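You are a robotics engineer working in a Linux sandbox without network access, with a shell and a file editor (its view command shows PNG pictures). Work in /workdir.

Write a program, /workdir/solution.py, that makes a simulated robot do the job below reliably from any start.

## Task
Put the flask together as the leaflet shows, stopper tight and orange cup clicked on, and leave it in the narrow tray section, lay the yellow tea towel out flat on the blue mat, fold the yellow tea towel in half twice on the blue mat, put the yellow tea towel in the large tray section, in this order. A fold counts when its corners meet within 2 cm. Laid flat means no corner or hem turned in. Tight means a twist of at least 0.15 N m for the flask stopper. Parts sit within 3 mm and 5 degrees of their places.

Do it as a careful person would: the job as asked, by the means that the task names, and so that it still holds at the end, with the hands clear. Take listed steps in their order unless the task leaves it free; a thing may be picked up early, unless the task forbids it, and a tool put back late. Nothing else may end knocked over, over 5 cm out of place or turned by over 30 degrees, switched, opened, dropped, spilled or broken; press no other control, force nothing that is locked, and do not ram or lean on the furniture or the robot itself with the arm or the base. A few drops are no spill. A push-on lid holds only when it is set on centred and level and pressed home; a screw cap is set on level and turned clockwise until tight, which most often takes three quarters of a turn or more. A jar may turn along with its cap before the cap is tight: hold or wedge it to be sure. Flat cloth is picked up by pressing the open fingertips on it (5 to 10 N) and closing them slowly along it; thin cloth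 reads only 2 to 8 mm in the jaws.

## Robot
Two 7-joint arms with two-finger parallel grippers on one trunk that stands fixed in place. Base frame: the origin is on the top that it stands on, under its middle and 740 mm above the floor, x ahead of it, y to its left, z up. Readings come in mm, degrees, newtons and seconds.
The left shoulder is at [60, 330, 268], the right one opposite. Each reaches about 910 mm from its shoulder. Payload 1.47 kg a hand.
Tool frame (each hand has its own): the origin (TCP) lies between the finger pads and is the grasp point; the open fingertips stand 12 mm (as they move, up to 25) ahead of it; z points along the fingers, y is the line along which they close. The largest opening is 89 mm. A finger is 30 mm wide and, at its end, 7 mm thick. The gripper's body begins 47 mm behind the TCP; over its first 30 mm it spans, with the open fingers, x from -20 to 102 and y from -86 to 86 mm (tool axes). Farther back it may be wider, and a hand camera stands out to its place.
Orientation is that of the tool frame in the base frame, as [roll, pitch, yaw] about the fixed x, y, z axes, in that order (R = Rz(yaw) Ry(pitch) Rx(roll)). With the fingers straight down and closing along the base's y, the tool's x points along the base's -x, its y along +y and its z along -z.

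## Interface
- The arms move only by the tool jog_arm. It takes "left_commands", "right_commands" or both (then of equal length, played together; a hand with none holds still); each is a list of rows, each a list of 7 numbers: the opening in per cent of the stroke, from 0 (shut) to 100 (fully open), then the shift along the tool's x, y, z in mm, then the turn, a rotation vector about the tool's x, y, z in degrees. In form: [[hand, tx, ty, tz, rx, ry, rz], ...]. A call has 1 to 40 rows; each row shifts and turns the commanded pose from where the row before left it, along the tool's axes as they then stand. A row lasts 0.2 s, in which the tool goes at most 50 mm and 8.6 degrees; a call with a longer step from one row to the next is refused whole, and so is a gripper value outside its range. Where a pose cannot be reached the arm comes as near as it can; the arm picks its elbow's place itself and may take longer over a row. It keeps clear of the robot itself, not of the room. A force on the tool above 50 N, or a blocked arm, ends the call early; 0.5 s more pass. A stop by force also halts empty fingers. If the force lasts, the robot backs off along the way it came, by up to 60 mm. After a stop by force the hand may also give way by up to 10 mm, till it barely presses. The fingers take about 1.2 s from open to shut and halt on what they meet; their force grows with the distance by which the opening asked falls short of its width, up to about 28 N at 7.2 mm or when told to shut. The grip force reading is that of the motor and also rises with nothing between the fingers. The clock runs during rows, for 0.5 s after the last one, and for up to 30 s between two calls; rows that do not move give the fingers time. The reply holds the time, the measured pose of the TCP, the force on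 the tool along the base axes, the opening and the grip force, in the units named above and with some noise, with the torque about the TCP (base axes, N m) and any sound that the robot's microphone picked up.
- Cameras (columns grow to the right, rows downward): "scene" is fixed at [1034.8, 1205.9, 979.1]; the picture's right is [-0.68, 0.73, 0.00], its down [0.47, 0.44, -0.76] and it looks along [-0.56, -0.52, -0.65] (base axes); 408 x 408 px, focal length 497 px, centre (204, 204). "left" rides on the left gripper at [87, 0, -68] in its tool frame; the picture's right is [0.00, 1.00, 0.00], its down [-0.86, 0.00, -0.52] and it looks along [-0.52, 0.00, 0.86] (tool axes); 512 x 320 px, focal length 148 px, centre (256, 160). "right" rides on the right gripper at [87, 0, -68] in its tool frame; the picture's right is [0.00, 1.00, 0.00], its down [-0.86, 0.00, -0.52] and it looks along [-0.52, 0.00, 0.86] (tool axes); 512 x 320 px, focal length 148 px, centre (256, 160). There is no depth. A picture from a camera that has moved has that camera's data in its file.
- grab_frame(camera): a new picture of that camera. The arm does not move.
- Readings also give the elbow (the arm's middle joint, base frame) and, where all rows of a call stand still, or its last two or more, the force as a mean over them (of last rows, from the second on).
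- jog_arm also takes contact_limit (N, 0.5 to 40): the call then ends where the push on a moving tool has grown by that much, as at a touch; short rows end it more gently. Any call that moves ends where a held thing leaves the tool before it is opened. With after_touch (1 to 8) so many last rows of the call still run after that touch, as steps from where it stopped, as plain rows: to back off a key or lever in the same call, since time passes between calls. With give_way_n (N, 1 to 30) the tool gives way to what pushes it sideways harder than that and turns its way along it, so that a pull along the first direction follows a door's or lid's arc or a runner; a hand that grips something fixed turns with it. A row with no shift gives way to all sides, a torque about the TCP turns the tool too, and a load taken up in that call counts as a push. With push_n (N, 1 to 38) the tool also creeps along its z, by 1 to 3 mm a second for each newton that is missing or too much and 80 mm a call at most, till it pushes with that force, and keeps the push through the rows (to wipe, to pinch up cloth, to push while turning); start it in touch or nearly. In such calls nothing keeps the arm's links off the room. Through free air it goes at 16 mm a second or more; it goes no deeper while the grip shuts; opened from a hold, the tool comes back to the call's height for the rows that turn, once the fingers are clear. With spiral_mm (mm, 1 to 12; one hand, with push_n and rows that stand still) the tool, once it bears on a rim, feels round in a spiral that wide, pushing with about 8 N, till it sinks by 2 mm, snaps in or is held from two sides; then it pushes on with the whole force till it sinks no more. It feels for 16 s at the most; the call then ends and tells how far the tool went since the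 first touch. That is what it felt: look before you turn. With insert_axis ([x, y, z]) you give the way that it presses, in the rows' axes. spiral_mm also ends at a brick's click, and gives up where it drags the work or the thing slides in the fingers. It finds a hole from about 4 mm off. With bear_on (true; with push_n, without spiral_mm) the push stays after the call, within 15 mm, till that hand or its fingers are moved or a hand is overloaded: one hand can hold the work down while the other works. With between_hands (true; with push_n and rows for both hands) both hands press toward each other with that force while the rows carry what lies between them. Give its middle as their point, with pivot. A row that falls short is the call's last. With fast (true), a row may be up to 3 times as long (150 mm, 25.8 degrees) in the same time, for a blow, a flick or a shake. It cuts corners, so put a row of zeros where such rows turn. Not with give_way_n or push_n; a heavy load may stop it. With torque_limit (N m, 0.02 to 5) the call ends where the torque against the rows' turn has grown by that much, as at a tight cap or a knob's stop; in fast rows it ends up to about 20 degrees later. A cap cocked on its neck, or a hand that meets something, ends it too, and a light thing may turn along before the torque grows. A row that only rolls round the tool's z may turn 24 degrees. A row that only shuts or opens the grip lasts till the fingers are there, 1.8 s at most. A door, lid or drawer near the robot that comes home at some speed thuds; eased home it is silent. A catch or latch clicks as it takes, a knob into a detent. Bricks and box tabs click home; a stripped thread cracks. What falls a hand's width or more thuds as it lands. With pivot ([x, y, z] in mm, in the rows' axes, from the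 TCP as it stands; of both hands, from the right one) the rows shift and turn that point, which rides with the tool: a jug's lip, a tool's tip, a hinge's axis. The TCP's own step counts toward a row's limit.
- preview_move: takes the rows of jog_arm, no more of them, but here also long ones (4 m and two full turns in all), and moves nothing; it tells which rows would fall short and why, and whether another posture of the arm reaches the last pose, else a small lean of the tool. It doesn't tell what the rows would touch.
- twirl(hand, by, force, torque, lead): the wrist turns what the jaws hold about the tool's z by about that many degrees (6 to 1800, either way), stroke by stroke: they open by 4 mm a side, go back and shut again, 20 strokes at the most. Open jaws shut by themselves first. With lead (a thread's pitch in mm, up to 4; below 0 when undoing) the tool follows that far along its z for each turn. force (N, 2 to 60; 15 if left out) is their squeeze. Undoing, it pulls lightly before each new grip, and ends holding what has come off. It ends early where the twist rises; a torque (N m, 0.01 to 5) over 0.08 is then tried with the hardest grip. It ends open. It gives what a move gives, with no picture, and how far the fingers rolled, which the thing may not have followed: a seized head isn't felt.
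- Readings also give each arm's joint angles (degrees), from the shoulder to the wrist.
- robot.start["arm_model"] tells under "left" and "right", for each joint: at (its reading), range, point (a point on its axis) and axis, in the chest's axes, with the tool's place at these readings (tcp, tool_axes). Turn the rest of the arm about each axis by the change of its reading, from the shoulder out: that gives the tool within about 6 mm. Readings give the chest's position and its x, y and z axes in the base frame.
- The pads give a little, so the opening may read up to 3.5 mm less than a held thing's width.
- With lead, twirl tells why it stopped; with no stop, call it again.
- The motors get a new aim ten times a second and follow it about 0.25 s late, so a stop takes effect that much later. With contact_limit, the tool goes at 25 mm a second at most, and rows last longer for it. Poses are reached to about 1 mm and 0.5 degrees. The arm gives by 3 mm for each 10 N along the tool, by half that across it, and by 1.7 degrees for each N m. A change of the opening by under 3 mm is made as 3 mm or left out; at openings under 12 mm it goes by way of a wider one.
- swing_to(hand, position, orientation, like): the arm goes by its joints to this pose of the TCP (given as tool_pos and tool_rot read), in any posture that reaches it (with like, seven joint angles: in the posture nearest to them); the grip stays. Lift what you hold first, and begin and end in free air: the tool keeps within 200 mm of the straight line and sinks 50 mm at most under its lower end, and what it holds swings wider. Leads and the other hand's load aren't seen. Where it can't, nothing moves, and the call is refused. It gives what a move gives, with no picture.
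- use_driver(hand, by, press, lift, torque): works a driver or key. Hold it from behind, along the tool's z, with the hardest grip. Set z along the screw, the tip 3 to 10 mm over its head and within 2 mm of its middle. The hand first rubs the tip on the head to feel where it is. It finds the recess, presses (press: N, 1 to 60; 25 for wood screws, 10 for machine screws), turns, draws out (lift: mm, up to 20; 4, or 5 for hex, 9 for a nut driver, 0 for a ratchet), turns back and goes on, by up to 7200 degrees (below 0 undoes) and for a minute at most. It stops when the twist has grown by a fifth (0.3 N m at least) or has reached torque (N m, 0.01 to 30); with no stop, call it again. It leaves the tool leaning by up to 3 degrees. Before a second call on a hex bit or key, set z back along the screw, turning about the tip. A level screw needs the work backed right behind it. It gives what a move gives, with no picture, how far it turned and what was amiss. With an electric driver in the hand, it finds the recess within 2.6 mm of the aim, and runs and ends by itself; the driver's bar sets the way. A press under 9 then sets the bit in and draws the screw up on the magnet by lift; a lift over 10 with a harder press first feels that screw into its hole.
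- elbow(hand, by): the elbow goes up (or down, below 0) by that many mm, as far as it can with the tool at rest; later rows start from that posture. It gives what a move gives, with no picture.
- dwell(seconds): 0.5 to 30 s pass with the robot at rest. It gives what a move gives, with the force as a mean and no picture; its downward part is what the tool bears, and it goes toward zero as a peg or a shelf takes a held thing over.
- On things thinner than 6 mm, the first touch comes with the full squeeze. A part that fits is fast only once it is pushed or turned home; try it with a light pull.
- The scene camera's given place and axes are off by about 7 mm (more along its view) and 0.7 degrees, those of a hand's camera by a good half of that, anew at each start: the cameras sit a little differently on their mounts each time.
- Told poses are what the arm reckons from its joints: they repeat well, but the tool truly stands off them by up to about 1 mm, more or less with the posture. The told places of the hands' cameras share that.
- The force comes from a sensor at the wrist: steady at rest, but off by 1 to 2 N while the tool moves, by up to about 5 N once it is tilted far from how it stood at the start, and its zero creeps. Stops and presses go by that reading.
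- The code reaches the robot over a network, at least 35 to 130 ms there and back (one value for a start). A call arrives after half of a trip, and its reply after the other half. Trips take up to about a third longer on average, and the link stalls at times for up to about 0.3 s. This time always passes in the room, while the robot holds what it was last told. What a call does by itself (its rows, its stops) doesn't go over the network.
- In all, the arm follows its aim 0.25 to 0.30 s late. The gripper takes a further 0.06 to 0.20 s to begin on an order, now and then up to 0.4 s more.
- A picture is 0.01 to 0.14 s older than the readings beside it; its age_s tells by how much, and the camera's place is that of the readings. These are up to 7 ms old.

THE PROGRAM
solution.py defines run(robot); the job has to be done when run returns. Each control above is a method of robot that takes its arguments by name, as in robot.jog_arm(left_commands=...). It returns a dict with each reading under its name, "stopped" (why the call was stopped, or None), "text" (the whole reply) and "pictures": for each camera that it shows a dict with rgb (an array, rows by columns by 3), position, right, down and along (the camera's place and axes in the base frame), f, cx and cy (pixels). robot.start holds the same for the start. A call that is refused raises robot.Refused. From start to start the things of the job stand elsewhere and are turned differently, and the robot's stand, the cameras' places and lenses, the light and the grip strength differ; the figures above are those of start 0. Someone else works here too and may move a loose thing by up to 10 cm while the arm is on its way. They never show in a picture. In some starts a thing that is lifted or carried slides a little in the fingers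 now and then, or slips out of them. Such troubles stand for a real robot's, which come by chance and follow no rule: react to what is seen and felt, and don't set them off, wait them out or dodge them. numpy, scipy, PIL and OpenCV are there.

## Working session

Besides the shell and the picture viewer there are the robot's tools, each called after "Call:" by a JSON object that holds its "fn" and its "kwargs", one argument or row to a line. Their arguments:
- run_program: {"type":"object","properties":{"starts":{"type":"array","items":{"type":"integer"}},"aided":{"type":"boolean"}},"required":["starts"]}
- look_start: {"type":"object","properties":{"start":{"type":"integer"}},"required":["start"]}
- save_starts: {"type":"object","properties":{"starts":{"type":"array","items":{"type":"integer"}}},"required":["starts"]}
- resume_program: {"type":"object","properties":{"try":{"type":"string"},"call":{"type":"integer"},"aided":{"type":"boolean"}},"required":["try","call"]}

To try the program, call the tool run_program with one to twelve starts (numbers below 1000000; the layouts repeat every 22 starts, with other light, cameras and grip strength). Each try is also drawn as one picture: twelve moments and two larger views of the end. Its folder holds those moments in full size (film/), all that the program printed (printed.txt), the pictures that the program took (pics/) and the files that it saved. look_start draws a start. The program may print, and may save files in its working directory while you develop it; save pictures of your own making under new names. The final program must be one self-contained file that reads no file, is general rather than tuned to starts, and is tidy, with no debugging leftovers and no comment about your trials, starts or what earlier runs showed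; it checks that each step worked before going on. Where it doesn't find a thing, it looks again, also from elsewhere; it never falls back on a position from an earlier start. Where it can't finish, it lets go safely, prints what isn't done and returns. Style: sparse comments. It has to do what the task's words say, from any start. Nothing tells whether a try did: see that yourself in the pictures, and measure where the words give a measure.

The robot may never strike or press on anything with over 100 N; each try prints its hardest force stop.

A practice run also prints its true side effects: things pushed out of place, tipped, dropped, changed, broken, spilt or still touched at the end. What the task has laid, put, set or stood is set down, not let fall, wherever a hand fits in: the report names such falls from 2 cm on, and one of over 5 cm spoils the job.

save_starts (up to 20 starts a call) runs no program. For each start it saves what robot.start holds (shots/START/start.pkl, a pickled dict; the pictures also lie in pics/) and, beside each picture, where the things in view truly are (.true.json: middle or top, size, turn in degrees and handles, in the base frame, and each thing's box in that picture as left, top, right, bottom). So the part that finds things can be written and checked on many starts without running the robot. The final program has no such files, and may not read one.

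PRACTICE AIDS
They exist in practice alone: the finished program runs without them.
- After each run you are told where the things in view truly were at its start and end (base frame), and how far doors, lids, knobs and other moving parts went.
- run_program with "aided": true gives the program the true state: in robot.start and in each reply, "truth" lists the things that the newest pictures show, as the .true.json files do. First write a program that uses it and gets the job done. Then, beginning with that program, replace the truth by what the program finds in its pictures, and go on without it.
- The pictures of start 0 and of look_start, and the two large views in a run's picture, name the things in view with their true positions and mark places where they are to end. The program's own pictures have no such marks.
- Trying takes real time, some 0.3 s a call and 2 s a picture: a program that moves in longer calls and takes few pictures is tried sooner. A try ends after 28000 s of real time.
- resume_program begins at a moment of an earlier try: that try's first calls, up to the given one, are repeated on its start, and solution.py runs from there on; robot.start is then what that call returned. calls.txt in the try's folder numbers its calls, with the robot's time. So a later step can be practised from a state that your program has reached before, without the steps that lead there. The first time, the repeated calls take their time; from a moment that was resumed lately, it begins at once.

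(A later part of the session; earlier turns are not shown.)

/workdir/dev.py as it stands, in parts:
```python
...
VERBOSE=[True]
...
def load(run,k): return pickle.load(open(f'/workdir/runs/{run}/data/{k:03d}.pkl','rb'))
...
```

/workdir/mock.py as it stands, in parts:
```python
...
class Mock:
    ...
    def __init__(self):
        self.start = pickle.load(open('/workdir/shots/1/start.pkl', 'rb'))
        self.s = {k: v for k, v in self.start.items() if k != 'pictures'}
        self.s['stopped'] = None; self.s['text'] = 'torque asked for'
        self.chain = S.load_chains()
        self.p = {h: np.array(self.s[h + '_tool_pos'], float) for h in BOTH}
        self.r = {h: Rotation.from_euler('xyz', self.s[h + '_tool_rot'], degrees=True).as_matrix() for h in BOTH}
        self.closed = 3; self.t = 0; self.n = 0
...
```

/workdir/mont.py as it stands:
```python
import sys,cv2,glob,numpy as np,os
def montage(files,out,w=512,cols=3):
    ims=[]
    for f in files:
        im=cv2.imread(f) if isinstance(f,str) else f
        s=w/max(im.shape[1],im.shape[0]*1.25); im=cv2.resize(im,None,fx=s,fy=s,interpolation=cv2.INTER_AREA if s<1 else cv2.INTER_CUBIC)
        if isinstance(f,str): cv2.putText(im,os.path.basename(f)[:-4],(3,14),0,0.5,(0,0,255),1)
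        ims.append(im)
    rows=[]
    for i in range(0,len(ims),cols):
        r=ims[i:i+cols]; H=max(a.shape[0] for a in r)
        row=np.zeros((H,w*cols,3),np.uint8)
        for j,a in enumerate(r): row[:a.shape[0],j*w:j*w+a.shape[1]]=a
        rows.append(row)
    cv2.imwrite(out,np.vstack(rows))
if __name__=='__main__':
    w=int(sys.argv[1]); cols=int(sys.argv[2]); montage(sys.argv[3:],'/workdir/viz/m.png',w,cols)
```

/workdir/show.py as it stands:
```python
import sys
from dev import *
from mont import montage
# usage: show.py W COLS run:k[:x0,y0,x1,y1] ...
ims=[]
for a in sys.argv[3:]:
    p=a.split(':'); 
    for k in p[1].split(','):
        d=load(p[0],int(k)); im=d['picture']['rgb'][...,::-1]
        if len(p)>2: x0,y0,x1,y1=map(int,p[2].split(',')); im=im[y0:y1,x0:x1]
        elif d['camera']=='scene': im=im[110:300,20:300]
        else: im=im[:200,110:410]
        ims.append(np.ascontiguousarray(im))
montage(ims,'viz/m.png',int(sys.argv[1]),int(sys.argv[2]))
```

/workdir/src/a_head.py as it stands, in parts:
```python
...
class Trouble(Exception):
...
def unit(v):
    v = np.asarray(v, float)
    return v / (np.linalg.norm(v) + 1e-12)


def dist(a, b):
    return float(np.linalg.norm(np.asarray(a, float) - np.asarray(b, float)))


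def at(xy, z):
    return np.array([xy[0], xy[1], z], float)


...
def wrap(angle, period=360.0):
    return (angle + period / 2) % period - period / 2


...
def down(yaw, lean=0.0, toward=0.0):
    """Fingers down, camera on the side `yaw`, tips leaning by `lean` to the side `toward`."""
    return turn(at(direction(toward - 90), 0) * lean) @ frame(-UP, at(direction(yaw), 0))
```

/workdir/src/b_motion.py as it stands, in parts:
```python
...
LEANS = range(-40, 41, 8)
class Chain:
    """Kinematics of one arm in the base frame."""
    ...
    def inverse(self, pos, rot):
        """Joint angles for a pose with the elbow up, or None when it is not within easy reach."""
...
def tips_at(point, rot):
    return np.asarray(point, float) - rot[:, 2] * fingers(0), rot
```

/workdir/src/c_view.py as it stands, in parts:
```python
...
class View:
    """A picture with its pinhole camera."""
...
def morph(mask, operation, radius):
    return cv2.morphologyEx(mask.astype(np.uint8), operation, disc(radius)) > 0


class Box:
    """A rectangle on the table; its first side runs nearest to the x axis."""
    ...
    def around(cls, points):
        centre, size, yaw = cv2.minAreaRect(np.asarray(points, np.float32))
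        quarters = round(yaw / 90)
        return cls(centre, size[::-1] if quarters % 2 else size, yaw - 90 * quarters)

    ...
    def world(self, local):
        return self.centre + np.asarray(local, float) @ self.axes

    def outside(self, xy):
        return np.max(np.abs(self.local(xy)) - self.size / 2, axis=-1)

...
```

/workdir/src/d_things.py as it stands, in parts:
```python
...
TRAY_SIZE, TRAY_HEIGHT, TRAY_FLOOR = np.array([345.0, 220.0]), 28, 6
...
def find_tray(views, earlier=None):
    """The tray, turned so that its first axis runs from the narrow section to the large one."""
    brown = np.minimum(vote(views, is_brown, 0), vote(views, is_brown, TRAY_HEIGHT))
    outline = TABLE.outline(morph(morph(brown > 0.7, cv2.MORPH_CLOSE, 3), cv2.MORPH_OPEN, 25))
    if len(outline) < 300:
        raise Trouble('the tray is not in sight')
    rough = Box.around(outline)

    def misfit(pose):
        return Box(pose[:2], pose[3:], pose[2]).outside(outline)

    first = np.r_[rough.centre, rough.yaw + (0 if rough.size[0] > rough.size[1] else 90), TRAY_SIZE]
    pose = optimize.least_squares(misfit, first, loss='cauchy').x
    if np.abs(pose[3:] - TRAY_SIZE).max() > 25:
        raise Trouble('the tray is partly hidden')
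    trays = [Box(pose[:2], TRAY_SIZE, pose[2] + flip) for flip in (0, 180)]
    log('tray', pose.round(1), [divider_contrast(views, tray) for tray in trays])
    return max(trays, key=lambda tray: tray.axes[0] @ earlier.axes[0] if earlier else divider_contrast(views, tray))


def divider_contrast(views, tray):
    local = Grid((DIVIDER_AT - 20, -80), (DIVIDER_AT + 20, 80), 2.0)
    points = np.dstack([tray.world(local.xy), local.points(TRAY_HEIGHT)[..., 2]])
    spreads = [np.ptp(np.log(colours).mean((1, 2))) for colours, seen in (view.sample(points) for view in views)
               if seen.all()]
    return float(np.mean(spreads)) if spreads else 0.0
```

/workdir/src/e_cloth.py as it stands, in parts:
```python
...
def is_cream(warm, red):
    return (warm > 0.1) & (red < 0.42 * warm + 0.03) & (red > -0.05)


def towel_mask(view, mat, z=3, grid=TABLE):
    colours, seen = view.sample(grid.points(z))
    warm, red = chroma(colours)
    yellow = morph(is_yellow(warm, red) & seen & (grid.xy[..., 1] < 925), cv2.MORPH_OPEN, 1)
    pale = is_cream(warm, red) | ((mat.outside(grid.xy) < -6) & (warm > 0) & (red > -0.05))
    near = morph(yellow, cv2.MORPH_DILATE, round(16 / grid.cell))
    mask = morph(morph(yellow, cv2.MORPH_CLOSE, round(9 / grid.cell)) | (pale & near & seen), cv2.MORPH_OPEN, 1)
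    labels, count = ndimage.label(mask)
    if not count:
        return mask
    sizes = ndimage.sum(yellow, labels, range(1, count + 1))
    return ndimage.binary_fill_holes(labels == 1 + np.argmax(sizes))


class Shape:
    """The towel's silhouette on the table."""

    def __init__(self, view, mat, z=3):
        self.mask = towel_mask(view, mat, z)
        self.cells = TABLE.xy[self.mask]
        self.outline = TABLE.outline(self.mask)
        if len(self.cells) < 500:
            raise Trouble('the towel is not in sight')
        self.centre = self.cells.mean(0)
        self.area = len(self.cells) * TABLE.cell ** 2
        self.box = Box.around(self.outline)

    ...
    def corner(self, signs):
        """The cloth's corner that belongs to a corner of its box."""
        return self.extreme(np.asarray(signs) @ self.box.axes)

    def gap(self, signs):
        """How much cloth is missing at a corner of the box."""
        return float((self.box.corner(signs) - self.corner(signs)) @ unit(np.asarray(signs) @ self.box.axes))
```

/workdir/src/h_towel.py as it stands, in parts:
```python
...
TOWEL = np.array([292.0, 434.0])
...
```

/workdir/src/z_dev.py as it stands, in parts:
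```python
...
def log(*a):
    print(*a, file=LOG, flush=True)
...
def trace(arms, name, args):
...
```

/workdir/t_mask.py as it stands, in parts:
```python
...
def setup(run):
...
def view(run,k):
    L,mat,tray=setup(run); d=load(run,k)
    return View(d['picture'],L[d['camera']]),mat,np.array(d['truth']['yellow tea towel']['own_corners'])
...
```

View /workdir/viz/m.png

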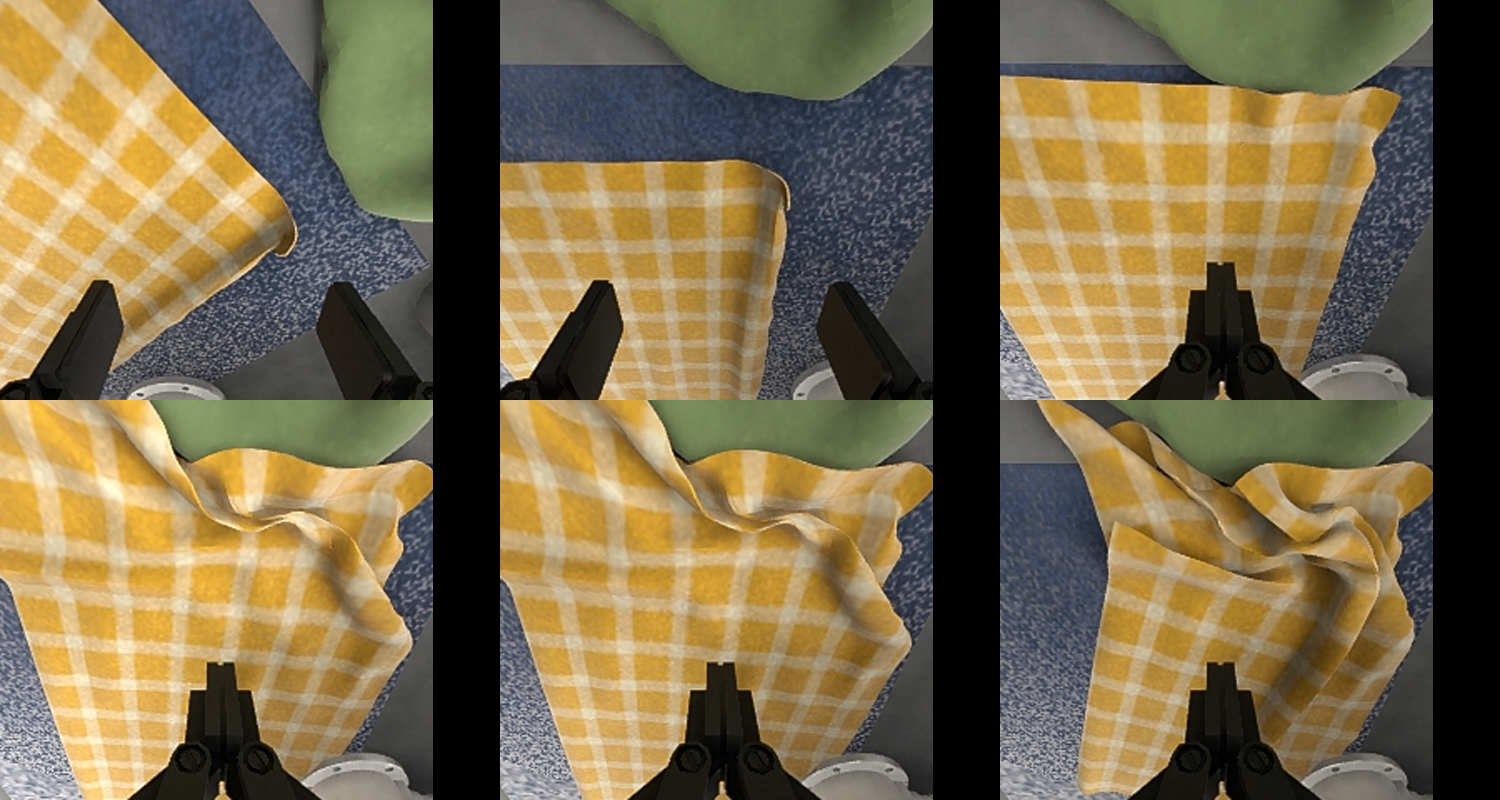

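```bash
cd /workdir
tail -32 runs/045_start22/trace.txt | grep -v PIC | cut -c1-230; echo; grep -nE "grasp failed|part |top |TRUTH" runs/045_start28/trace.txt | tail -14; tail -4 runs/045_start28/trace.txt | cut -c1-330; python3 -c "
import pickle; s=pickle.load(open('shots/1/start.pkl','rb')); print(s['arm_model']['left']['range'])"
```

```text
  [117|270.0|410] jog_arm  L p[234.5,651.6,41.4] r[180,0,-70] F[-0.2,-0.2,0.2] M0.02 w57.8 g27 q[-58,3,-3,150,0,27,-132] 
  [118|271.3|414] jog_arm  L p[235.0,651.3,213.4] r[180,0,-70] F[0.2,-0.6,-0.3] M0.02 w57.8 g27 q[-59,-19,-2,139,-1,60,-131] 
  [119|273.8|420] swing_to  L p[433.3,202.2,213.2] r[180,0,-80] F[0.0,0.0,0.0] M0.01 w57.8 g27 q[18,-13,1,134,0,60,-61] 
  [120|278.4|431] jog_arm {'contact_limit': 8} L p[433.8,202.7,155.7] r[-180,0,-80] F[-0.3,-0.5,1.8] M0.01 w57.8 g27 q[18,-9,1,139,0,50,-61] 
set on orange cup -3.6993054792058047
  [121|280.0|434] jog_arm {'push_n': 14} L p[434.7,202.4,154.6] r[-180,0,-80] F[-2.5,2.4,13.8] M-0.02 w57.8 g27 q[18,-8,1,139,0,49,-61] ['heard: snap']
  [122|281.6|437] jog_arm  L p[434.4,202.6,154.6] r[-180,0,-80] F[0.2,-0.4,0.3] M0.01 w77.5 g0 q[18,-8,1,139,0,49,-61] 
  [123|282.8|439] jog_arm  L p[432.4,202.8,203.6] r[-180,0,-80] F[-0.1,0.2,0.2] M0.0 w77.5 g0 q[18,-13,1,135,0,58,-61] 
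  [124|283.5|440] jog_arm  L p[433.6,202.2,214.9] r[180,0,-80] F[0.2,0.2,0.3] M0.0 w77.5 g0 q[18,-13,1,133,0,60,-62] 
  [125|285.3|444] jog_arm  L p[433.7,202.2,214.7] r[180,0,-80] F[0.1,0.2,0.1] M0.0 w0.0 g21 q[18,-13,1,133,0,60,-62] 
  [126|287.4|449] jog_arm {'contact_limit': 2} L p[434.5,202.1,189.5] r[180,0,-80] F[-0.2,-0.8,1.2] M0.0 w0.0 g22 q[18,-11,1,136,0,56,-62] ["stopped in row 7 (left hand): the force on the tool changed by as much as was asked; the 
  [127|288.9|453] jog_arm {'push_n': 26} L p[436.4,201.7,189.5] r[-180,0,-80] F[-8.0,2.6,26.9] M0.01 w0.0 g22 q[18,-11,1,136,0,55,-62] 
press orange cup 163.5003807704602 -0.4996192295398032
  [128|289.7|455] jog_arm  L p[434.3,202.5,209.4] r[180,0,-80] F[-0.5,0.5,0.1] M0.0 w0.0 g21 q[18,-13,1,134,0,59,-62] 
  [129|290.5|457] jog_arm  L p[434.3,202.6,240.3] r[180,0,-80] F[0.0,-0.5,0.4] M0.01 w0.0 g21 q[18,-15,1,130,0,64,-62] 
  [130|293.4|463] swing_to  L p[329.8,660.6,259.4] r[180,0,90] F[-0.3,0.1,0.3] M0.01 w0.0 g21 q[-50,-9,-1,122,0,68,39] 
  [132|295.9|471] swing_to  L p[350.0,680.4,259.8] r[180,0,0] F[-0.2,-0.1,-0.1] M0.01 w0.0 g21 q[-43,-4,-7,116,0,68,-50] 
tray [2.654e+02 8.115e+02 7.000e-01 3.403e+02 2.163e+02] [0.0, 0.017868801054715]
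  [134|298.1|475] jog_arm  L p[350.0,680.2,259.6] r[180,0,0] F[-0.2,0.1,0.1] M0.01 w81.8 g0 q[-43,-4,-7,116,0,68,-50] 
  [135|298.8|476] jog_arm  L p[350.0,679.7,265.1] r[180,0,0] F[0.1,0.0,-0.3] M0.0 w81.8 g0 q[-43,-4,-7,115,0,69,-50] 
  [136|301.1|480] swing_to  L p[433.0,202.2,265.2] r[180,0,-80] F[-0.1,-0.3,0.2] M0.02 w81.8 g0 q[19,-16,0,127,0,69,-61] 
  [137|302.1|483] swing_to  L p[433.5,202.7,204.5] r[180,0,-80] F[-0.3,0.0,0.3] M0.01 w81.8 g0 q[18,-13,0,134,0,58,-61] 
  [138|302.9|484] jog_arm  L p[433.6,202.6,204.7] r[180,0,-80] F[-0.5,0.0,0.4] M0.01 w81.8 g0 q[18,-13,0,134,0,58,-61] 
  [139|306.4|491] jog_arm {'contact_limit': 4} L p[433.7,202.4,130.2] r[180,0,-80] F[-0.1,0.1,0.6] M0.01 w81.8 g0 q[18,-6,0,141,0,45,-61] 
  [140|308.4|496] jog_arm  L p[433.8,202.5,130.6] r[-180,0,-80] F[2.2,1.4,2.1] M-0.06 w57.8 g27 q[18,-6,0,141,0,45,-61] 
  [141|309.7|499] jog_arm  R p[434.9,196.2,65.3] r[130,-90,150] F[0.3,-0.2,0.8] M0.04 w88.4 g0 q[25,52,12,103,107,72,-159] 
  [142|312.4|508] jog_arm  R p[468.7,5.1,210.3] r[156,-90,124] F[0.4,-0.7,1.1] M0.05 w88.4 g0 q[8,23,4,123,90,88,-146] 
  [143|315.8|517] swing_to  R p[329.5,-120.5,300.2] r[180,0,50] F[0.0,-0.3,-0.1] M0.0 w88.4 g0 q[38,-27,0,131,0,76,-12] 
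  [144|316.9|519] jog_arm  L p[432.9,202.4,214.3] r[180,0,-80] F[0.3,-0.1,0.2] M0.0 w47.2 g0 q[18,-14,1,134,0,60,-61] ['heard: pop', 'stopped in row 2 (left hand): the held thing left the tool; the commanded pose is now the measur
slipped flask [432.9 202.4 214.3]

104:   TRUTH stopper [217.0, 635.0, 16.0] 0 55.0 [0.0, 31.0]
105:   TRUTH strainer [362.0, 682.0, 21.0] 0 89.0 [0.0, 42.0]
109:top strainer [362.3 682.4] 0.69
112:top strainer [363.4 681. ] 0.63
113:   TRUTH strainer [362.0, 682.0, 21.0] 0 89.0 [0.0, 42.0]
117:grasp failed strainer
122:top strainer [364.2 680.7] 0.63
125:top strainer [362.2 682. ] 0.59
126:   TRUTH strainer [362.0, 682.0, 21.0] 0 89.0 [0.0, 42.0]
130:grasp failed strainer
135:top strainer [363.6 680.9] 0.65
138:top strainer [361.8 682. ] 0.59
139:   TRUTH strainer [362.0, 682.0, 21.0] 0 89.0 [0.0, 42.0]
143:grasp failed strainer
  [95|158.4|212] jog_arm  L p[362.8,681.2,82.3] r[180,0,70] F[-0.7,0.1,0.4] M0.01 w45.6 g0 q[-47,12,-2,129,1,40,20] 
  [96|160.7|215] jog_arm {'contact_limit': 4} L p[363.1,681.4,52.1] r[-180,0,70] F[-1.0,0.1,0.7] M0.02 w45.6 g0 q[-47,16,-2,130,1,35,20] ["stopped in row 7 (left hand): the force on the tool changed by as much as was asked; the commanded pose now lies on the row's line, as far along as th"]
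grasp failed strainer
  [97|161.8|216] jog_arm  L p[362.8,681.0,131.3] r[180,0,70] F[-1.1,0.1,0.4] M0.0 w45.6 g0 q[-46,6,-3,127,0,47,20] 
[[-175.0, 175.0], [-116.0, 118.0], [-175.0, 175.0], [-3.0, 181.0], [-175.0, 175.0], [-95.0, 178.0], [-175.0, 175.0]]
```

```bash
cd /workdir; grep -h "^tray" runs/045_start{26,31,32}/trace.txt | cut -c1-120; python3 - <<'EOF'
import json,glob
for f in sorted(glob.glob('shots/*/pics/*scene.true.json')+glob.glob('shots/*/*scene.true.json'))[:25]:
    d=json.load(open(f)); d=d if isinstance(d,list) else d.get('things',d)
    print(f.split('/')[1], [(t['name'][:6], [round(v) for v in (t.get('centre') or t.get('top') or t.get('middle'))], round(t['yaw']) if 'yaw' in t else None, t.get('foot_top_z')) for t in d if t['name'] in ('picnic tray',) or 'shorts' in t['name']])
EOF
cat dev.py | head -40
```

```text
tray [274.  827.4   5.3 343.2 211.4] [1.219806721303883, 0.013004151633750016]
tray [275.4 826.    5.1 341.7 216. ] [0.0, 0.018886011000359915]
tray [276.9 821.5   2.5 344.6 213.1] [0.9257838480611391, 0.027124040280845918]
tray [277.9 821.1   2.3 342.2 217.4] [0.0, 0.06462737375759708]
tray [264.9 752.6   1.8 343.1 215.6] [0.7275090718820132, 0.043504687388077556]
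tray [264.5 751.9   1.3 344.  219.8] [0.0, 0.056691130887187136]
0 [('green ', [281, -72, 30], None, None)]
1 [('picnic', [280, 774, 14], 89, [0.0, 28.0]), ('green ', [281, -122, 30], None, None)]
10 [('green ', [281, -122, 30], None, None), ('picnic', [265, 752, 14], 92, [0.0, 28.0])]
11 [('green ', [281, -72, 30], None, None), ('picnic', [300, 821, 14], 89, [0.0, 28.0])]
12 [('picnic', [262, 772, 14], 92, [0.0, 28.0]), ('green ', [281, -122, 30], None, None)]
13 [('green ', [281, -72, 30], None, None), ('picnic', [302, 830, 14], 93, [0.0, 28.0])]
14 [('picnic', [276, 790, 14], 90, [0.0, 28.0]), ('green ', [281, -72, 30], None, None)]
15 [('green ', [281, -72, 30], None, None), ('picnic', [284, 816, 14], 84, [0.0, 28.0])]
16 [('green ', [281, -72, 30], None, None), ('picnic', [265, 823, 14], 87, [0.0, 28.0])]
17 [('green ', [281, -72, 30], None, None), ('picnic', [299, 825, 14], 88, [0.0, 28.0])]
18 [('green ', [281, -72, 30], None, None), ('picnic', [269, 828, 14], 91, [0.0, 28.0])]
19 [('green ', [281, -122, 30], None, None), ('picnic', [284, 766, 14], 92, [0.0, 28.0])]
2 [('picnic', [257, 815, 14], 86, [0.0, 28.0]), ('green ', [281, -72, 30], None, None)]
20 [('green ', [281, -72, 30], None, None), ('picnic', [272, 824, 14], 91, [0.0, 28.0])]
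21 [('green ', [281, -72, 30], None, None), ('picnic', [280, 825, 14], 92, [0.0, 28.0])]
22 [('green ', [281, -72, 30], None, None), ('picnic', [263, 813, 14], 91, [0.0, 28.0])]
23 [('green ', [281, -122, 30], None, None), ('picnic', [280, 774, 14], 89, [0.0, 28.0])]
24 [('green ', [281, -72, 30], None, None)]
25 [('green ', [281, -72, 30], None, None), ('picnic', [288, 822, 14], 86, [0.0, 28.0])]
3 [('green ', [281, -72, 30], None, None), ('picnic', [288, 822, 14], 86, [0.0, 28.0])]
4 [('picnic', [274, 827, 14], 95, [0.0, 28.0]), ('green ', [281, -72, 30], None, None)]
5 [('green ', [281, -72, 30], None, None), ('picnic', [300, 822, 14], 87, [0.0, 28.0])]
6 [('green ', [281, -72, 30], None, None), ('picnic', [287, 813, 14], 91, [0.0, 28.0])]
7 [('green ', [281, -122, 30], None, None), ('picnic', [301, 778, 14], 92, [0.0, 28.0])]
8 [('green ', [281, -72, 30], None, None), ('picnic', [278, 825, 14], 90, [0.0, 28.0])]
import pickle,sys,numpy as np,cv2,glob,os,time
def log(*a):
    if VERBOSE[0]: print(*a)
VERBOSE=[True]
for f in ['a_head','b_motion','c_view','d_things','e_cloth']:
    if os.path.exists(f'/workdir/src/{f}.py'): exec(compile(open(f'/workdir/src/{f}.py').read(),f,'exec'))
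def load(run,k): return pickle.load(open(f'/workdir/runs/{run}/data/{k:03d}.pkl','rb'))
def top_image(v,grid=None,z=0):
    c,seen=v.sample((grid or TABLE).points(z)); c=np.clip(c,0,255)*np.where(seen,1,0.3)[...,None]
    return np.ascontiguousarray(c.astype(np.uint8)[::-1,::-1,::-1])
```

```bash
cd /workdir; python3 show.py 600 3 045_start31:38,39,40,41,42,43:0,0,512,320
```

```text
(no output)
```

View /workdir/viz/m.png

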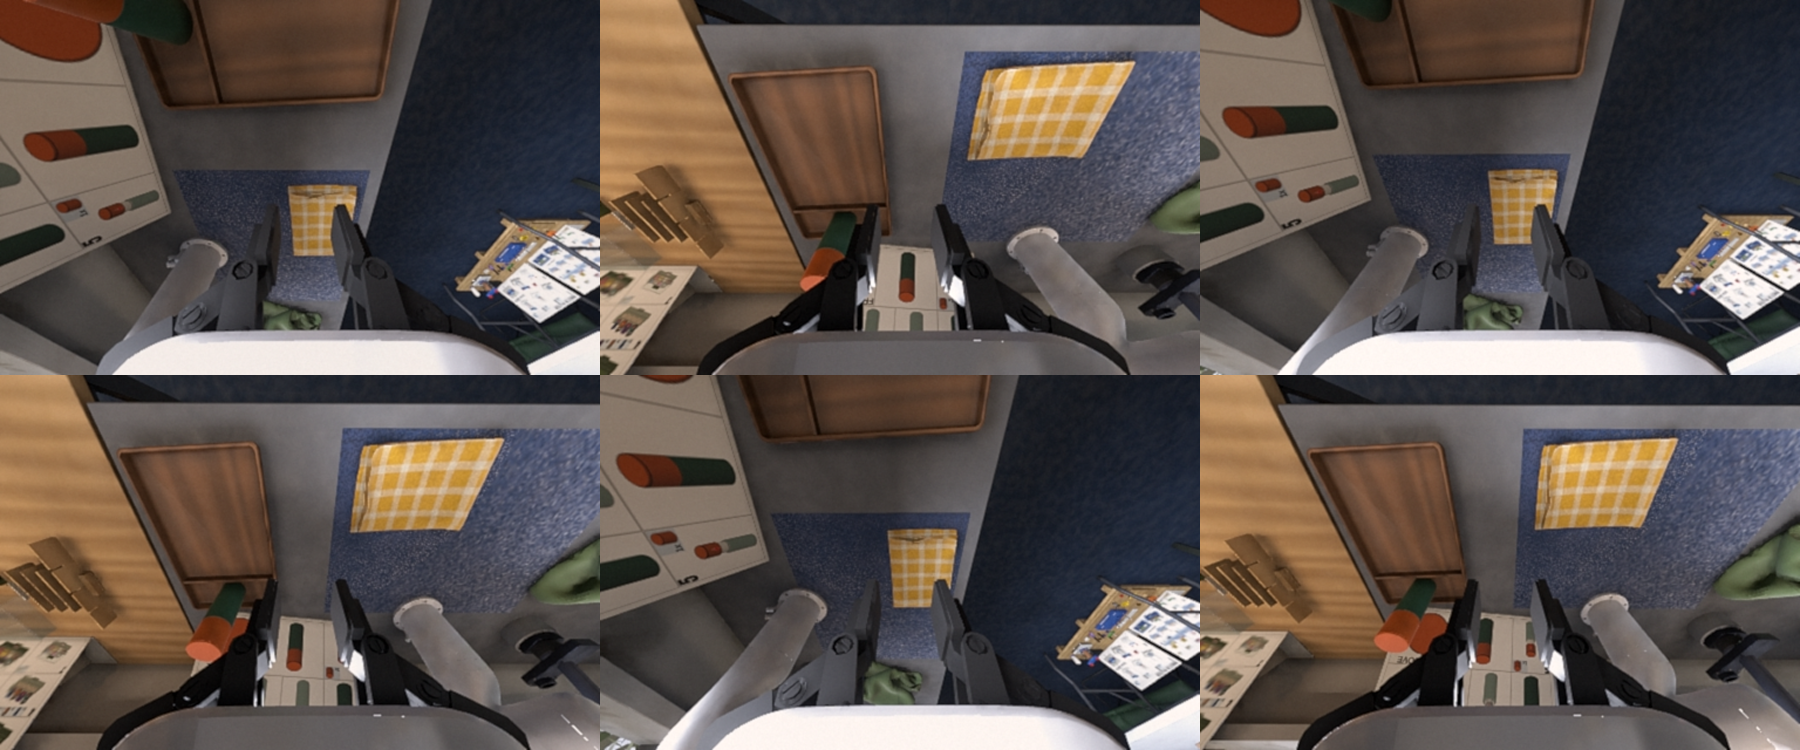

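```bash
cd /workdir; python3 - <<'EOF'
import re
s=open('src/e_cloth.py').read()
s=s.replace("""    pale = is_cream(warm, red) | ((mat.outside(grid.xy) < -6) & (warm > 0) & (red > -0.05))
    near = morph(yellow, cv2.MORPH_DILATE, round(16 / grid.cell))
""","""    pale = is_cream(warm, red) | ((mat.outside(grid.xy) < -6) & (warm > -0.07) & (red > -0.13))
    near = morph(yellow, cv2.MORPH_DILATE, round(24 / grid.cell))
""")
s=s.replace('''    def gap(self, signs):
        """How much cloth is missing at a corner of the box."""
        return float((self.box.corner(signs) - self.corner(signs)) @ unit(np.asarray(signs) @ self.box.axes))
''','''    def square_corner(self, signs):
        """Where the two hems that run toward a corner of the box would meet."""
        local = self.box.local(self.outline) * signs
        short = self.box.size / 2 - local
        meet = self.box.size / 2
        for axis in (0, 1):
            on_hem = (short[:, axis] < 40) & (short[:, 1 - axis] > 45) & (short[:, 1 - axis] < 100)
            if on_hem.any():
                meet[axis] = np.median(local[on_hem, axis])
        return self.box.world(meet * signs)

    def gap(self, signs):
        """How much cloth is missing at a corner."""
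        return float((self.square_corner(signs) - self.corner(signs)) @ unit(np.asarray(signs) @ self.box.axes))
''')
open('src/e_cloth.py','w').write(s)
EOF
cat > t_gap.py <<'EOF'
from t_mask import *
import re
for run in sys.argv[1:]:
    txt=open(f'runs/{run}/trace.txt').read().split('STAGE fold1')[0]
    for k,lo in re.findall(r'PIC (\d+) left.*\n +TOWEL .*\]\] ([\d.]+)',txt):
        if float(lo)<0.85: continue
        v,mat,c=view(run,int(k)); sh=Shape(v,mat)
        if sh.box.centre[0]>335: continue
        out=[]
        for s in product((-1,1),repeat=2):
            t=min(c,key=lambda p:dist(p[:2],sh.box.corner(s))); d=unit(np.array(s)@sh.box.axes)
            out.append('%3d/%3d z%-2d'%(sh.gap(s),(sh.square_corner(s)-t[:2])@d,t[2]))
        print(run[-2:],k,lo,'%.2f'%(sh.area/126728),sh.box.size.round().astype(int),' | '.join(out))
EOF
python3 t_gap.py 045_start{23,24,25,26,27,29,30,31,32}; python3 t_mask.py 520 3 045_start23:38 045_start29:39 045_start24:32 045_start27:45,52 045_start30:40
```

```text
23 38 0.96 1.02 [299 448]   8/ 16 z12 |   3/  6 z2  |   1/  1 z3  |   5/  5 z2 
23 40 0.95 1.01 [301 447]  -1/ 26 z29 |   7/ 10 z2  |   3/  3 z2  |   3/  3 z2 
23 42 0.95 1.00 [298 446]  -4/ 26 z30 |   6/  9 z2  |   3/  2 z2  |   4/  3 z2 
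23 50 0.93 1.00 [294 460]  -5/ 26 z10 |  -4/  7 z2  |   1/  2 z6  |   5/ 10 z15
24 32 0.99 1.04 [302 446]   1/  6 z4  |   8/ 10 z9  |   4/  2 z2  |   2/  2 z2 
24 34 0.97 1.03 [298 452]   0/  5 z4  |   2/ 12 z11 |   4/  2 z2  |   7/  7 z2 
24 36 0.97 1.03 [300 450]   1/  7 z3  |   2/ 12 z13 |   4/  2 z2  |   7/  7 z2 
25 51 0.97 1.01 [303 444]  -8/ -1 z12 |  -1/  5 z2  |  14/ 22 z18 |   1/  0 z6 
25 53 0.95 1.01 [299 447]  -5/  1 z11 |   0/ 10 z3  |  13/ 25 z12 |   1/  1 z9 
25 55 0.95 1.01 [298 446]  -1/  1 z10 |  -1/  5 z3  |  13/ 24 z12 |   4/  3 z4 
26 31 0.96 1.01 [297 447]   1/ 23 z27 |  -1/  1 z4  |   2/  3 z2  |   6/  6 z7 
26 33 0.97 1.03 [300 452]   0/ 13 z17 |   0/  2 z5  |   4/  3 z2  |   5/  5 z7 
27 54 0.95 1.03 [307 446]  -3/ 16 z23 |  -5/  3 z2  |   4/  5 z2  |   4/  5 z2 
27 56 0.97 1.04 [303 449]   0/  8 z9  |   0/  8 z2  |   3/  3 z2  |   4/  4 z2 
27 58 0.97 1.04 [304 454]   0/ 15 z17 |   0/ 10 z2  |   1/  3 z2  |   3/  4 z3 
29 35 0.97 1.02 [302 448]  -6/  4 z13 |  -4/  7 z4  |  11/ 21 z15 |   5/  5 z2 
29 37 0.97 1.02 [302 448]  -3/  8 z16 |  -3/  7 z4  |  10/ 20 z10 |   3/  4 z2 
29 39 0.95 1.02 [303 446]  -6/  3 z11 |  -1/  9 z4  |  11/ 19 z9  |   4/  4 z2 
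29 44 0.92 1.01 [300 450]  -2/  4 z10 |  -2/ 26 z15 |   8/  7 z2  |   7/ 12 z16
30 40 0.89 0.97 [288 446]   7/ 44 z16 |   8/ 12 z2  |   2/  1 z2  |   5/  7 z6 
30 42 0.92 0.99 [291 448]   0/ 47 z24 |  11/ 20 z2  |   4/  2 z2  |   2/  2 z2 
30 44 0.87 0.94 [289 446]   3/ 36 z20 |  -2/  6 z2  |   4/  3 z2  |   5/  3 z2 
30 58 0.95 1.00 [302 440]   9/ 38 z26 |   2/  4 z2  |   1/  1 z6  |   4/  4 z2 
31 31 0.95 1.01 [306 442]   0/ 13 z16 |   1/  7 z5  |   1/  1 z6  |   5/  6 z7 
32 34 0.93 1.01 [296 456]  -1/ 31 z4  |  -2/  3 z7  |   2/  4 z6  |   4/  4 z4 
32 36 0.93 1.02 [299 452]   1/ 30 z3  |   1/ 14 z2  |   3/  3 z6  |   3/  4 z5 
32 38 0.97 1.04 [307 451]  -4/  5 z7  |   2/ 10 z4  |   2/  2 z4  |   3/  5 z5 
```

View /workdir/viz/m.png

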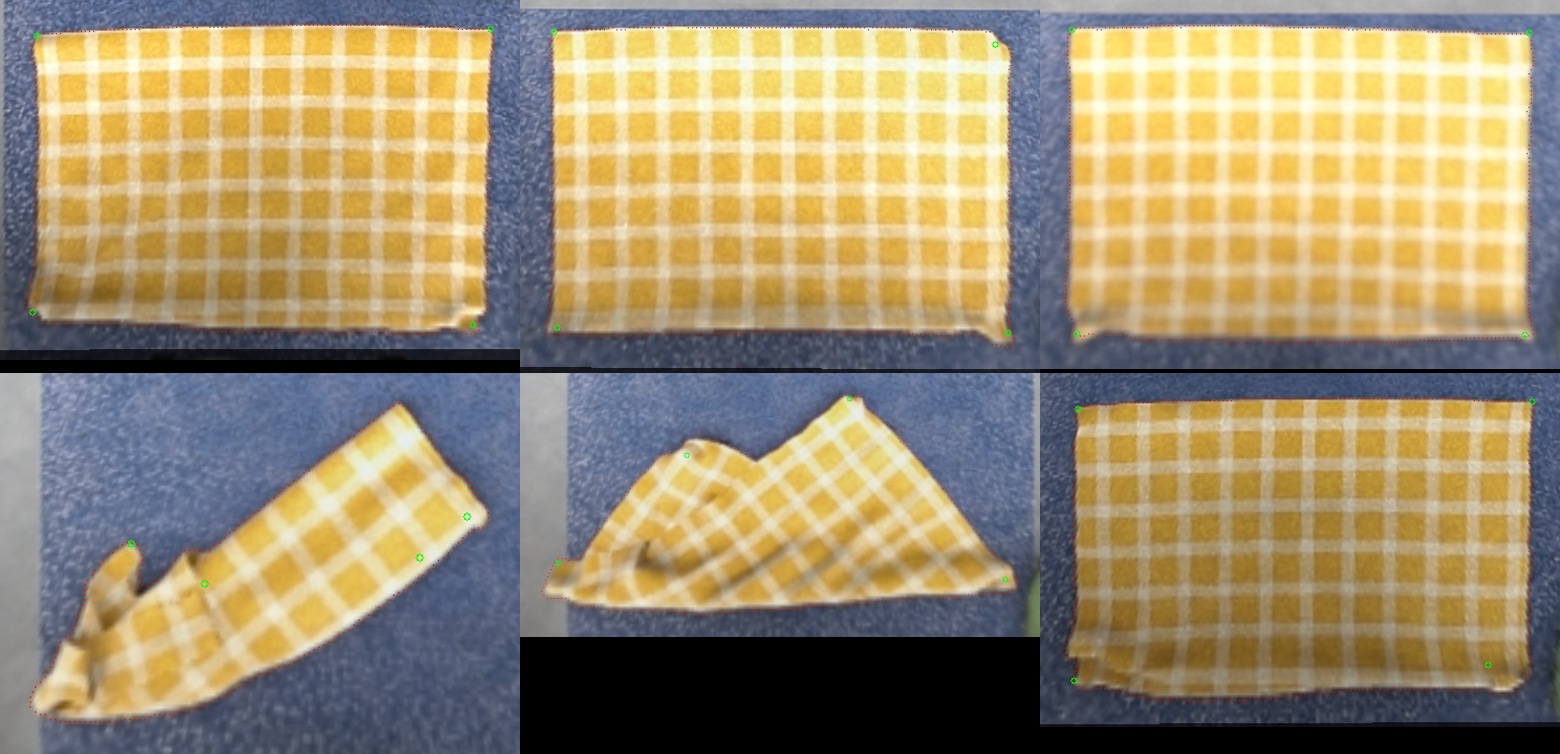

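```bash
cd /workdir; cat mock.py | head -70; cat > t_k4.py <<'EOF'
from dev import *
s=pickle.load(open('shots/1/start.pkl','rb'))
ch=Chain(s['arm_model']['left'],np.array(s['chest position']))
def best(tips,yaw):
    for lean in sorted(LEANS,key=abs):
        q=ch.inverse(*tips_at(tips,down(yaw,lean,yaw)))
        if q is not None: return lean,q.round().astype(int).tolist()
for p in [(405,200,560),(405,450,560),(470,55,560),(470,5,560),(470,5,540),(405,330,600)]: print(p,best(p,-64))
for p in [(185,490,14),(150,510,8),(185,540,14),(150,560,8)]: print(p,best(p,90))
for z in (200,260,300):
  for p in [(130,500),(160,500),(130,550),(130,70),(130,120),(160,120)]:
    q=ch.inverse(at(p,z),down(0)); print(p,z,None if q is None else q.round().astype(int).tolist())
for p in [(255,815,24),(520,815,170),(540,840,200),(300,830,24)]: print(p,best(p,-94))
EOF
python3 t_k4.py
```

```text
import pickle, sys, numpy as np, os
import solution as S
from solution import *
S.log = lambda *a: print(*a) if a and str(a[0]).startswith(('STAGE', 'reach')) else None
class Mock:
    class Refused(Exception): pass
    def __init__(self):
        self.start = pickle.load(open('/workdir/shots/1/start.pkl', 'rb'))
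        self.s = {k: v for k, v in self.start.items() if k != 'pictures'}
        self.s['stopped'] = None; self.s['text'] = 'torque asked for'
        self.chain = S.load_chains()
        self.p = {h: np.array(self.s[h + '_tool_pos'], float) for h in BOTH}
        self.r = {h: Rotation.from_euler('xyz', self.s[h + '_tool_rot'], degrees=True).as_matrix() for h in BOTH}
        self.closed = 3; self.t = 0; self.n = 0
    def update(self, h, tag):
        q = self.chain[h].inverse(self.p[h], self.r[h])
        if q is None: self.bad.append((h, self.p[h].round()))
        else: self.s[h + '_joint angles'] = list(q)
        self.s[h + '_tool_pos'] = list(self.p[h]); self.s[h + '_tool_rot'] = list(Rotation.from_matrix(self.r[h]).as_euler('xyz', degrees=True))
    def done(self):
        import traceback
        if self.bad: print('  unreachable', len(self.bad), self.bad[0], self.bad[-1], [f.name for f in traceback.extract_stack()[2:-5]][-3:])
        self.n += 1
        return dict(self.s)
    def jog_arm(self, left_commands=None, right_commands=None, **o):
        self.bad = []
        assert not (left_commands and right_commands) or len(left_commands) == len(right_commands)
        for h, rows in ((LEFT, left_commands), (RIGHT, right_commands)):
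            assert rows is None or 0 < len(rows) <= 40
            for row in rows or []:
                assert np.linalg.norm(row[1:4]) <= 50 and np.linalg.norm(row[4:]) <= 8.6 and 0 <= row[0] <= 100, row
                self.p[h] = self.p[h] + self.r[h] @ row[1:4]; self.r[h] = self.r[h] @ turn(row[4:])
                self.s[h + '_grip_width'] = max(row[0] * 0.89, self.closed)
                self.update(h, 'jog')
        return self.done()
    def swing_to(self, hand, position, orientation, like):
        self.bad = []
        self.p[hand] = np.array(position); self.r[hand] = Rotation.from_euler('xyz', orientation, degrees=True).as_matrix()
        self.update(hand, 'swing'); return self.done()
    def twirl(self, **k): self.bad = []; return self.done()
    elbow = twirl
POLY = [None]
def fake_mask(view, mat, z=3, grid=TABLE):
    m = np.zeros(TABLE.xy.shape[:2], np.uint8)
    cv2.fillPoly(m, [((np.array(POLY[0]) - TABLE.low) / 2)[:, ::-1].astype(np.int32)], 1)
    return m > 0
S.towel_mask = fake_mask
S.vote = lambda *a: np.zeros(3)
def rect(x0, x1, y0, y1): return [(x0, y0), (x1, y0), (x1, y1), (x0, y1)]
def main():
  for my in (327, 277):
    print('mat', my); d = my - 327
    robot = Mock(); bench = Bench(robot)
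    bench.mat = Box((267, my), (405, 515), 0); bench.tray = Box((280, 820 + d), TRAY_SIZE, 2)
    bench.look = lambda h: None; bench.check_tray = lambda: None
    bench.park()
    if 'f' in sys.argv[1]:
        POLY[0] = rect(200, 330, 270, 540)
        P = dict(zip(PARTS, np.array([(84, 646), (169, 645), (248, 626), (356, 645), (500, 694.)])))
        S.find_parts = lambda *a: dict(P); S.find_top = lambda v, p, near, z: near
        work = FlaskWork(bench, [None])
        grasp = work.grasp
        def g(part, *a): robot.closed = part.width - 1; return grasp(part, *a)
        work.grasp = g
        press = work.press
        def pr(part, f): robot.closed = 0; press(part, f); return True
        work.press = pr
        work.run(); print('calls', robot.n)
    if 't' in sys.argv[1]:
        robot.closed = 3
(405, 200, 560) (0, [21, 4, 0, 47, 0, 129, -43])
(405, 450, 560) (0, [-19, 3, 0, 48, 0, 128, -83])
(470, 55, 560) (16, [28, 15, 0, 39, 10, 113, -31])
(470, 5, 560) (24, [32, 7, 0, 55, 13, 97, -28])
(470, 5, 540) (16, [34, 17, 0, 41, 8, 108, -26])
(405, 330, 600) (16, [-15, -1, 0, 48, 20, 128, -66])
(185, 490, 14) (-16, [-59, -16, 0, 169, 12, 42, 20])
(150, 510, 8) (-16, [-69, -14, 0, 168, 9, 41, 14])
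(185, 540, 14) (0, [-59, -20, 0, 174, 0, 25, 31])
(150, 560, 8) (0, [-69, -17, 0, 174, 0, 23, 21])
(130, 500) 200 [-68, -65, 0, 167, 0, 78, -68]
(160, 500) 200 [-60, -61, 0, 165, 0, 75, -60]
(130, 550) 200 [-72, -51, 0, 161, 0, 69, -72]
(130, 70) 200 [75, -40, 0, 156, 0, 64, 75]
(130, 120) 200 [72, -53, 0, 162, 0, 71, 72]
(160, 120) 200 [65, -50, 0, 161, 0, 69, 65]
(130, 500) 260 [-68, -63, 0, 156, 0, 87, -68]
(160, 500) 260 [-60, -60, 0, 155, 0, 85, -60]
(130, 550) 260 [-72, -51, 0, 152, 0, 80, -72]
(130, 70) 260 [75, -42, 0, 147, 0, 75, 75]
(130, 120) 260 [72, -54, 0, 153, 0, 81, 72]
(160, 120) 260 [65, -51, 0, 152, 0, 79, 65]
(130, 500) 300 [-68, -61, 0, 149, 0, 92, -68]
(160, 500) 300 [-60, -58, 0, 148, 0, 90, -60]
(130, 550) 300 [-72, -50, 0, 145, 0, 86, -72]
(130, 70) 300 [75, -42, 0, 141, 0, 81, 75]
(130, 120) 300 [72, -53, 0, 146, 0, 87, 72]
(160, 120) 300 [65, -50, 0, 145, 0, 85, 65]
(255, 815, 24) (0, [-68, 25, 0, 116, 0, 39, -162])
(520, 815, 170) (0, [-47, 44, 0, 59, 0, 77, -141])
(540, 840, 200) (-8, [-45, 45, 0, 54, -5, 75, -138])
(300, 830, 24) (0, [-64, 30, 0, 108, 0, 42, -158])
```

```bash
cd /workdir; sed -n 70,120p mock.py; python3 - <<'EOF'
s=open('src/e_cloth.py').read()
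s=s.replace("def __init__(self, view, mat, z=3):","def __init__(self, view, mat, z=3, box=None):")
s=s.replace("self.box = Box.around(self.outline)","self.box = box or Box.around(self.outline)")
open('src/e_cloth.py','w').write(s)

s=open('src/d_things.py').read()
s=s.replace('''    rough = Box.around(outline)

    def misfit(pose):
        return Box(pose[:2], pose[3:], pose[2]).outside(outline)

    first = np.r_[rough.centre, rough.yaw + (0 if rough.size[0] > rough.size[1] else 90), TRAY_SIZE]
    pose = optimize.least_squares(misfit, first, loss='cauchy').x
    if np.abs(pose[3:] - TRAY_SIZE).max() > 25:
        raise Trouble('the tray is partly hidden')
    trays = [Box(pose[:2], TRAY_SIZE, pose[2] + flip) for flip in (0, 180)]
    log('tray', pose.round(1), [divider_contrast(views, tray) for tray in trays])
    return max(trays, key=lambda tray: tray.axes[0] @ earlier.axes[0] if earlier else divider_contrast(views, tray))
''','''    rough = Box.around(outline)
    tray = Box(rough.centre, TRAY_SIZE, rough.yaw + (0 if rough.size[0] > rough.size[1] else 90))
    if earlier:     # the flask may hide the narrow end
        tray = Box(tray.centre, TRAY_SIZE, earlier.yaw + wrap(tray.yaw - earlier.yaw, 180))
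        along = tray.local(outline)[:, 0]
        tray.centre += tray.axes[0] * (along.max() - TRAY_SIZE[0] / 2)
        outline = outline[along > along.max() - 220]

    def misfit(pose):
        return Box(pose[:2], TRAY_SIZE - 3, pose[2]).outside(outline)

    fit = optimize.least_squares(misfit, np.r_[tray.centre, tray.yaw], loss='cauchy')
    log('tray', fit.x.round(1), np.percentile(np.abs(fit.fun), 80).round(1))
    if np.percentile(np.abs(fit.fun), 80) > 9:
        raise Trouble('the tray is partly hidden')
    trays = [Box(fit.x[:2], TRAY_SIZE, fit.x[2] + flip) for flip in (0, 180)]
    return trays[0] if earlier else max(trays, key=lambda tray: divider_contrast(views, tray))
''')
open('src/d_things.py','w').write(s)
EOF
cat > t_tray2.py <<'EOF'
from t_mask import *
import re
VERBOSE[0]=False
for run in sys.argv[1:]:
    L,mat,tray=setup(run)
    V=lambda ks:[View(load(run,k)['picture'],L['left']) for k in ks]
    VERBOSE[0]=True
    t=load(run,8)['truth']['picnic tray']; print(run,t['centre'],t['yaw'])
    t0=find_tray(V([1,2,6,7]))
    txt=open(f'runs/{run}/trace.txt').read()
    if 'STAGE stow' in txt:
        k=int(re.search(r'PIC (\d+)',txt.split('STAGE stow')[1]).group(1))
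        for i in (0,4):
            try: find_tray(V([k+i,k+i+1]),t0)
            except Trouble as e: print(e)
    VERBOSE[0]=False
EOF
python3 t_tray2.py 045_start{22,23,26,27,28,29,31,32}
```

```text
        robot.closed = 3
        work = TowelWork(bench)
        def poly(p): POLY[0] = np.array(p) + (0, d)
        poly([(230, 300), (320, 270), (335, 511), (200, 400)]); shape = work.overview()
        poly([(205, 570), (300, 240), (440, 130), (420, 300)]); print(work.take_diagonal(shape))
        poly([(225, 610), (225, 100), (450, 230), (350, 350), (450, 460)]); print(work.take_long_hem())
        work.lay(1)
        for way, p in ((-1, rect(220, 515, 115, 552)), (1, rect(155, 452, 115, 552))):
            poly(p); shape = work.overview()
            work.take_corners(shape, {h: shape.corner((way, side)) for h, side in SIDE.items()}); work.lay(way)
        print(work.lies_as(shape, TOWEL, 16, 12)); poly(rect(288, 441, 112, 550)); strip = work.fold_lengthwise(shape)
        print(work.fold_across(strip))
        poly(rect(288, 441, 335, 555)); work.stow(work.overview()); print('calls', robot.n)
        poly(rect(230, 400, 740, 900)); work.retrieve()
        work.take({LEFT: (np.array([300., 400]), np.zeros(2), 0)}); work.put_down()
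if __name__ == '__main__': main()
045_start22 [263.0, 813.0, 14.0] 91.0
tray [264.4 810.8   1.6] 5.2
045_start23 [280.0, 774.0, 14.0] 89.0
tray [280.5 773.1  -1.8] 3.5
045_start26 [274.0, 827.0, 14.0] 95.0
tray [274.  829.6   4.8] 5.9
tray [275.1 826.4   5.1] 5.3
tray [274.8 828.4   4.9] 4.5
045_start27 [300.0, 822.0, 14.0] 87.0
tray [300.9 822.4  -3.1] 3.6
tray [302.9 821.7  -3.4] 1.9
tray [303.5 823.2  -3.7] 2.5
045_start28 [287.0, 813.0, 14.0] 91.0
tray [2.901e+02 8.147e+02 7.000e-01] 3.6
045_start29 [301.0, 778.0, 14.0] 92.0
tray [302.2 779.9   1.8] 3.0
tray [301.9 778.4   1.7] 4.0
tray [302.7 779.3   2. ] 3.1
045_start31 [276.0, 821.0, 14.0] 93.0
tray [277.8 820.4   2.3] 4.1
tray [277.9 820.7   2.4] 3.3
tray [278.4 821.6   2.7] 2.8
045_start32 [265.0, 752.0, 14.0] 92.0
tray [265.  752.3   1.9] 3.5
tray [265.4 751.3   1.9] 2.6
tray [265.6 751.6   1.7] 2.1
```

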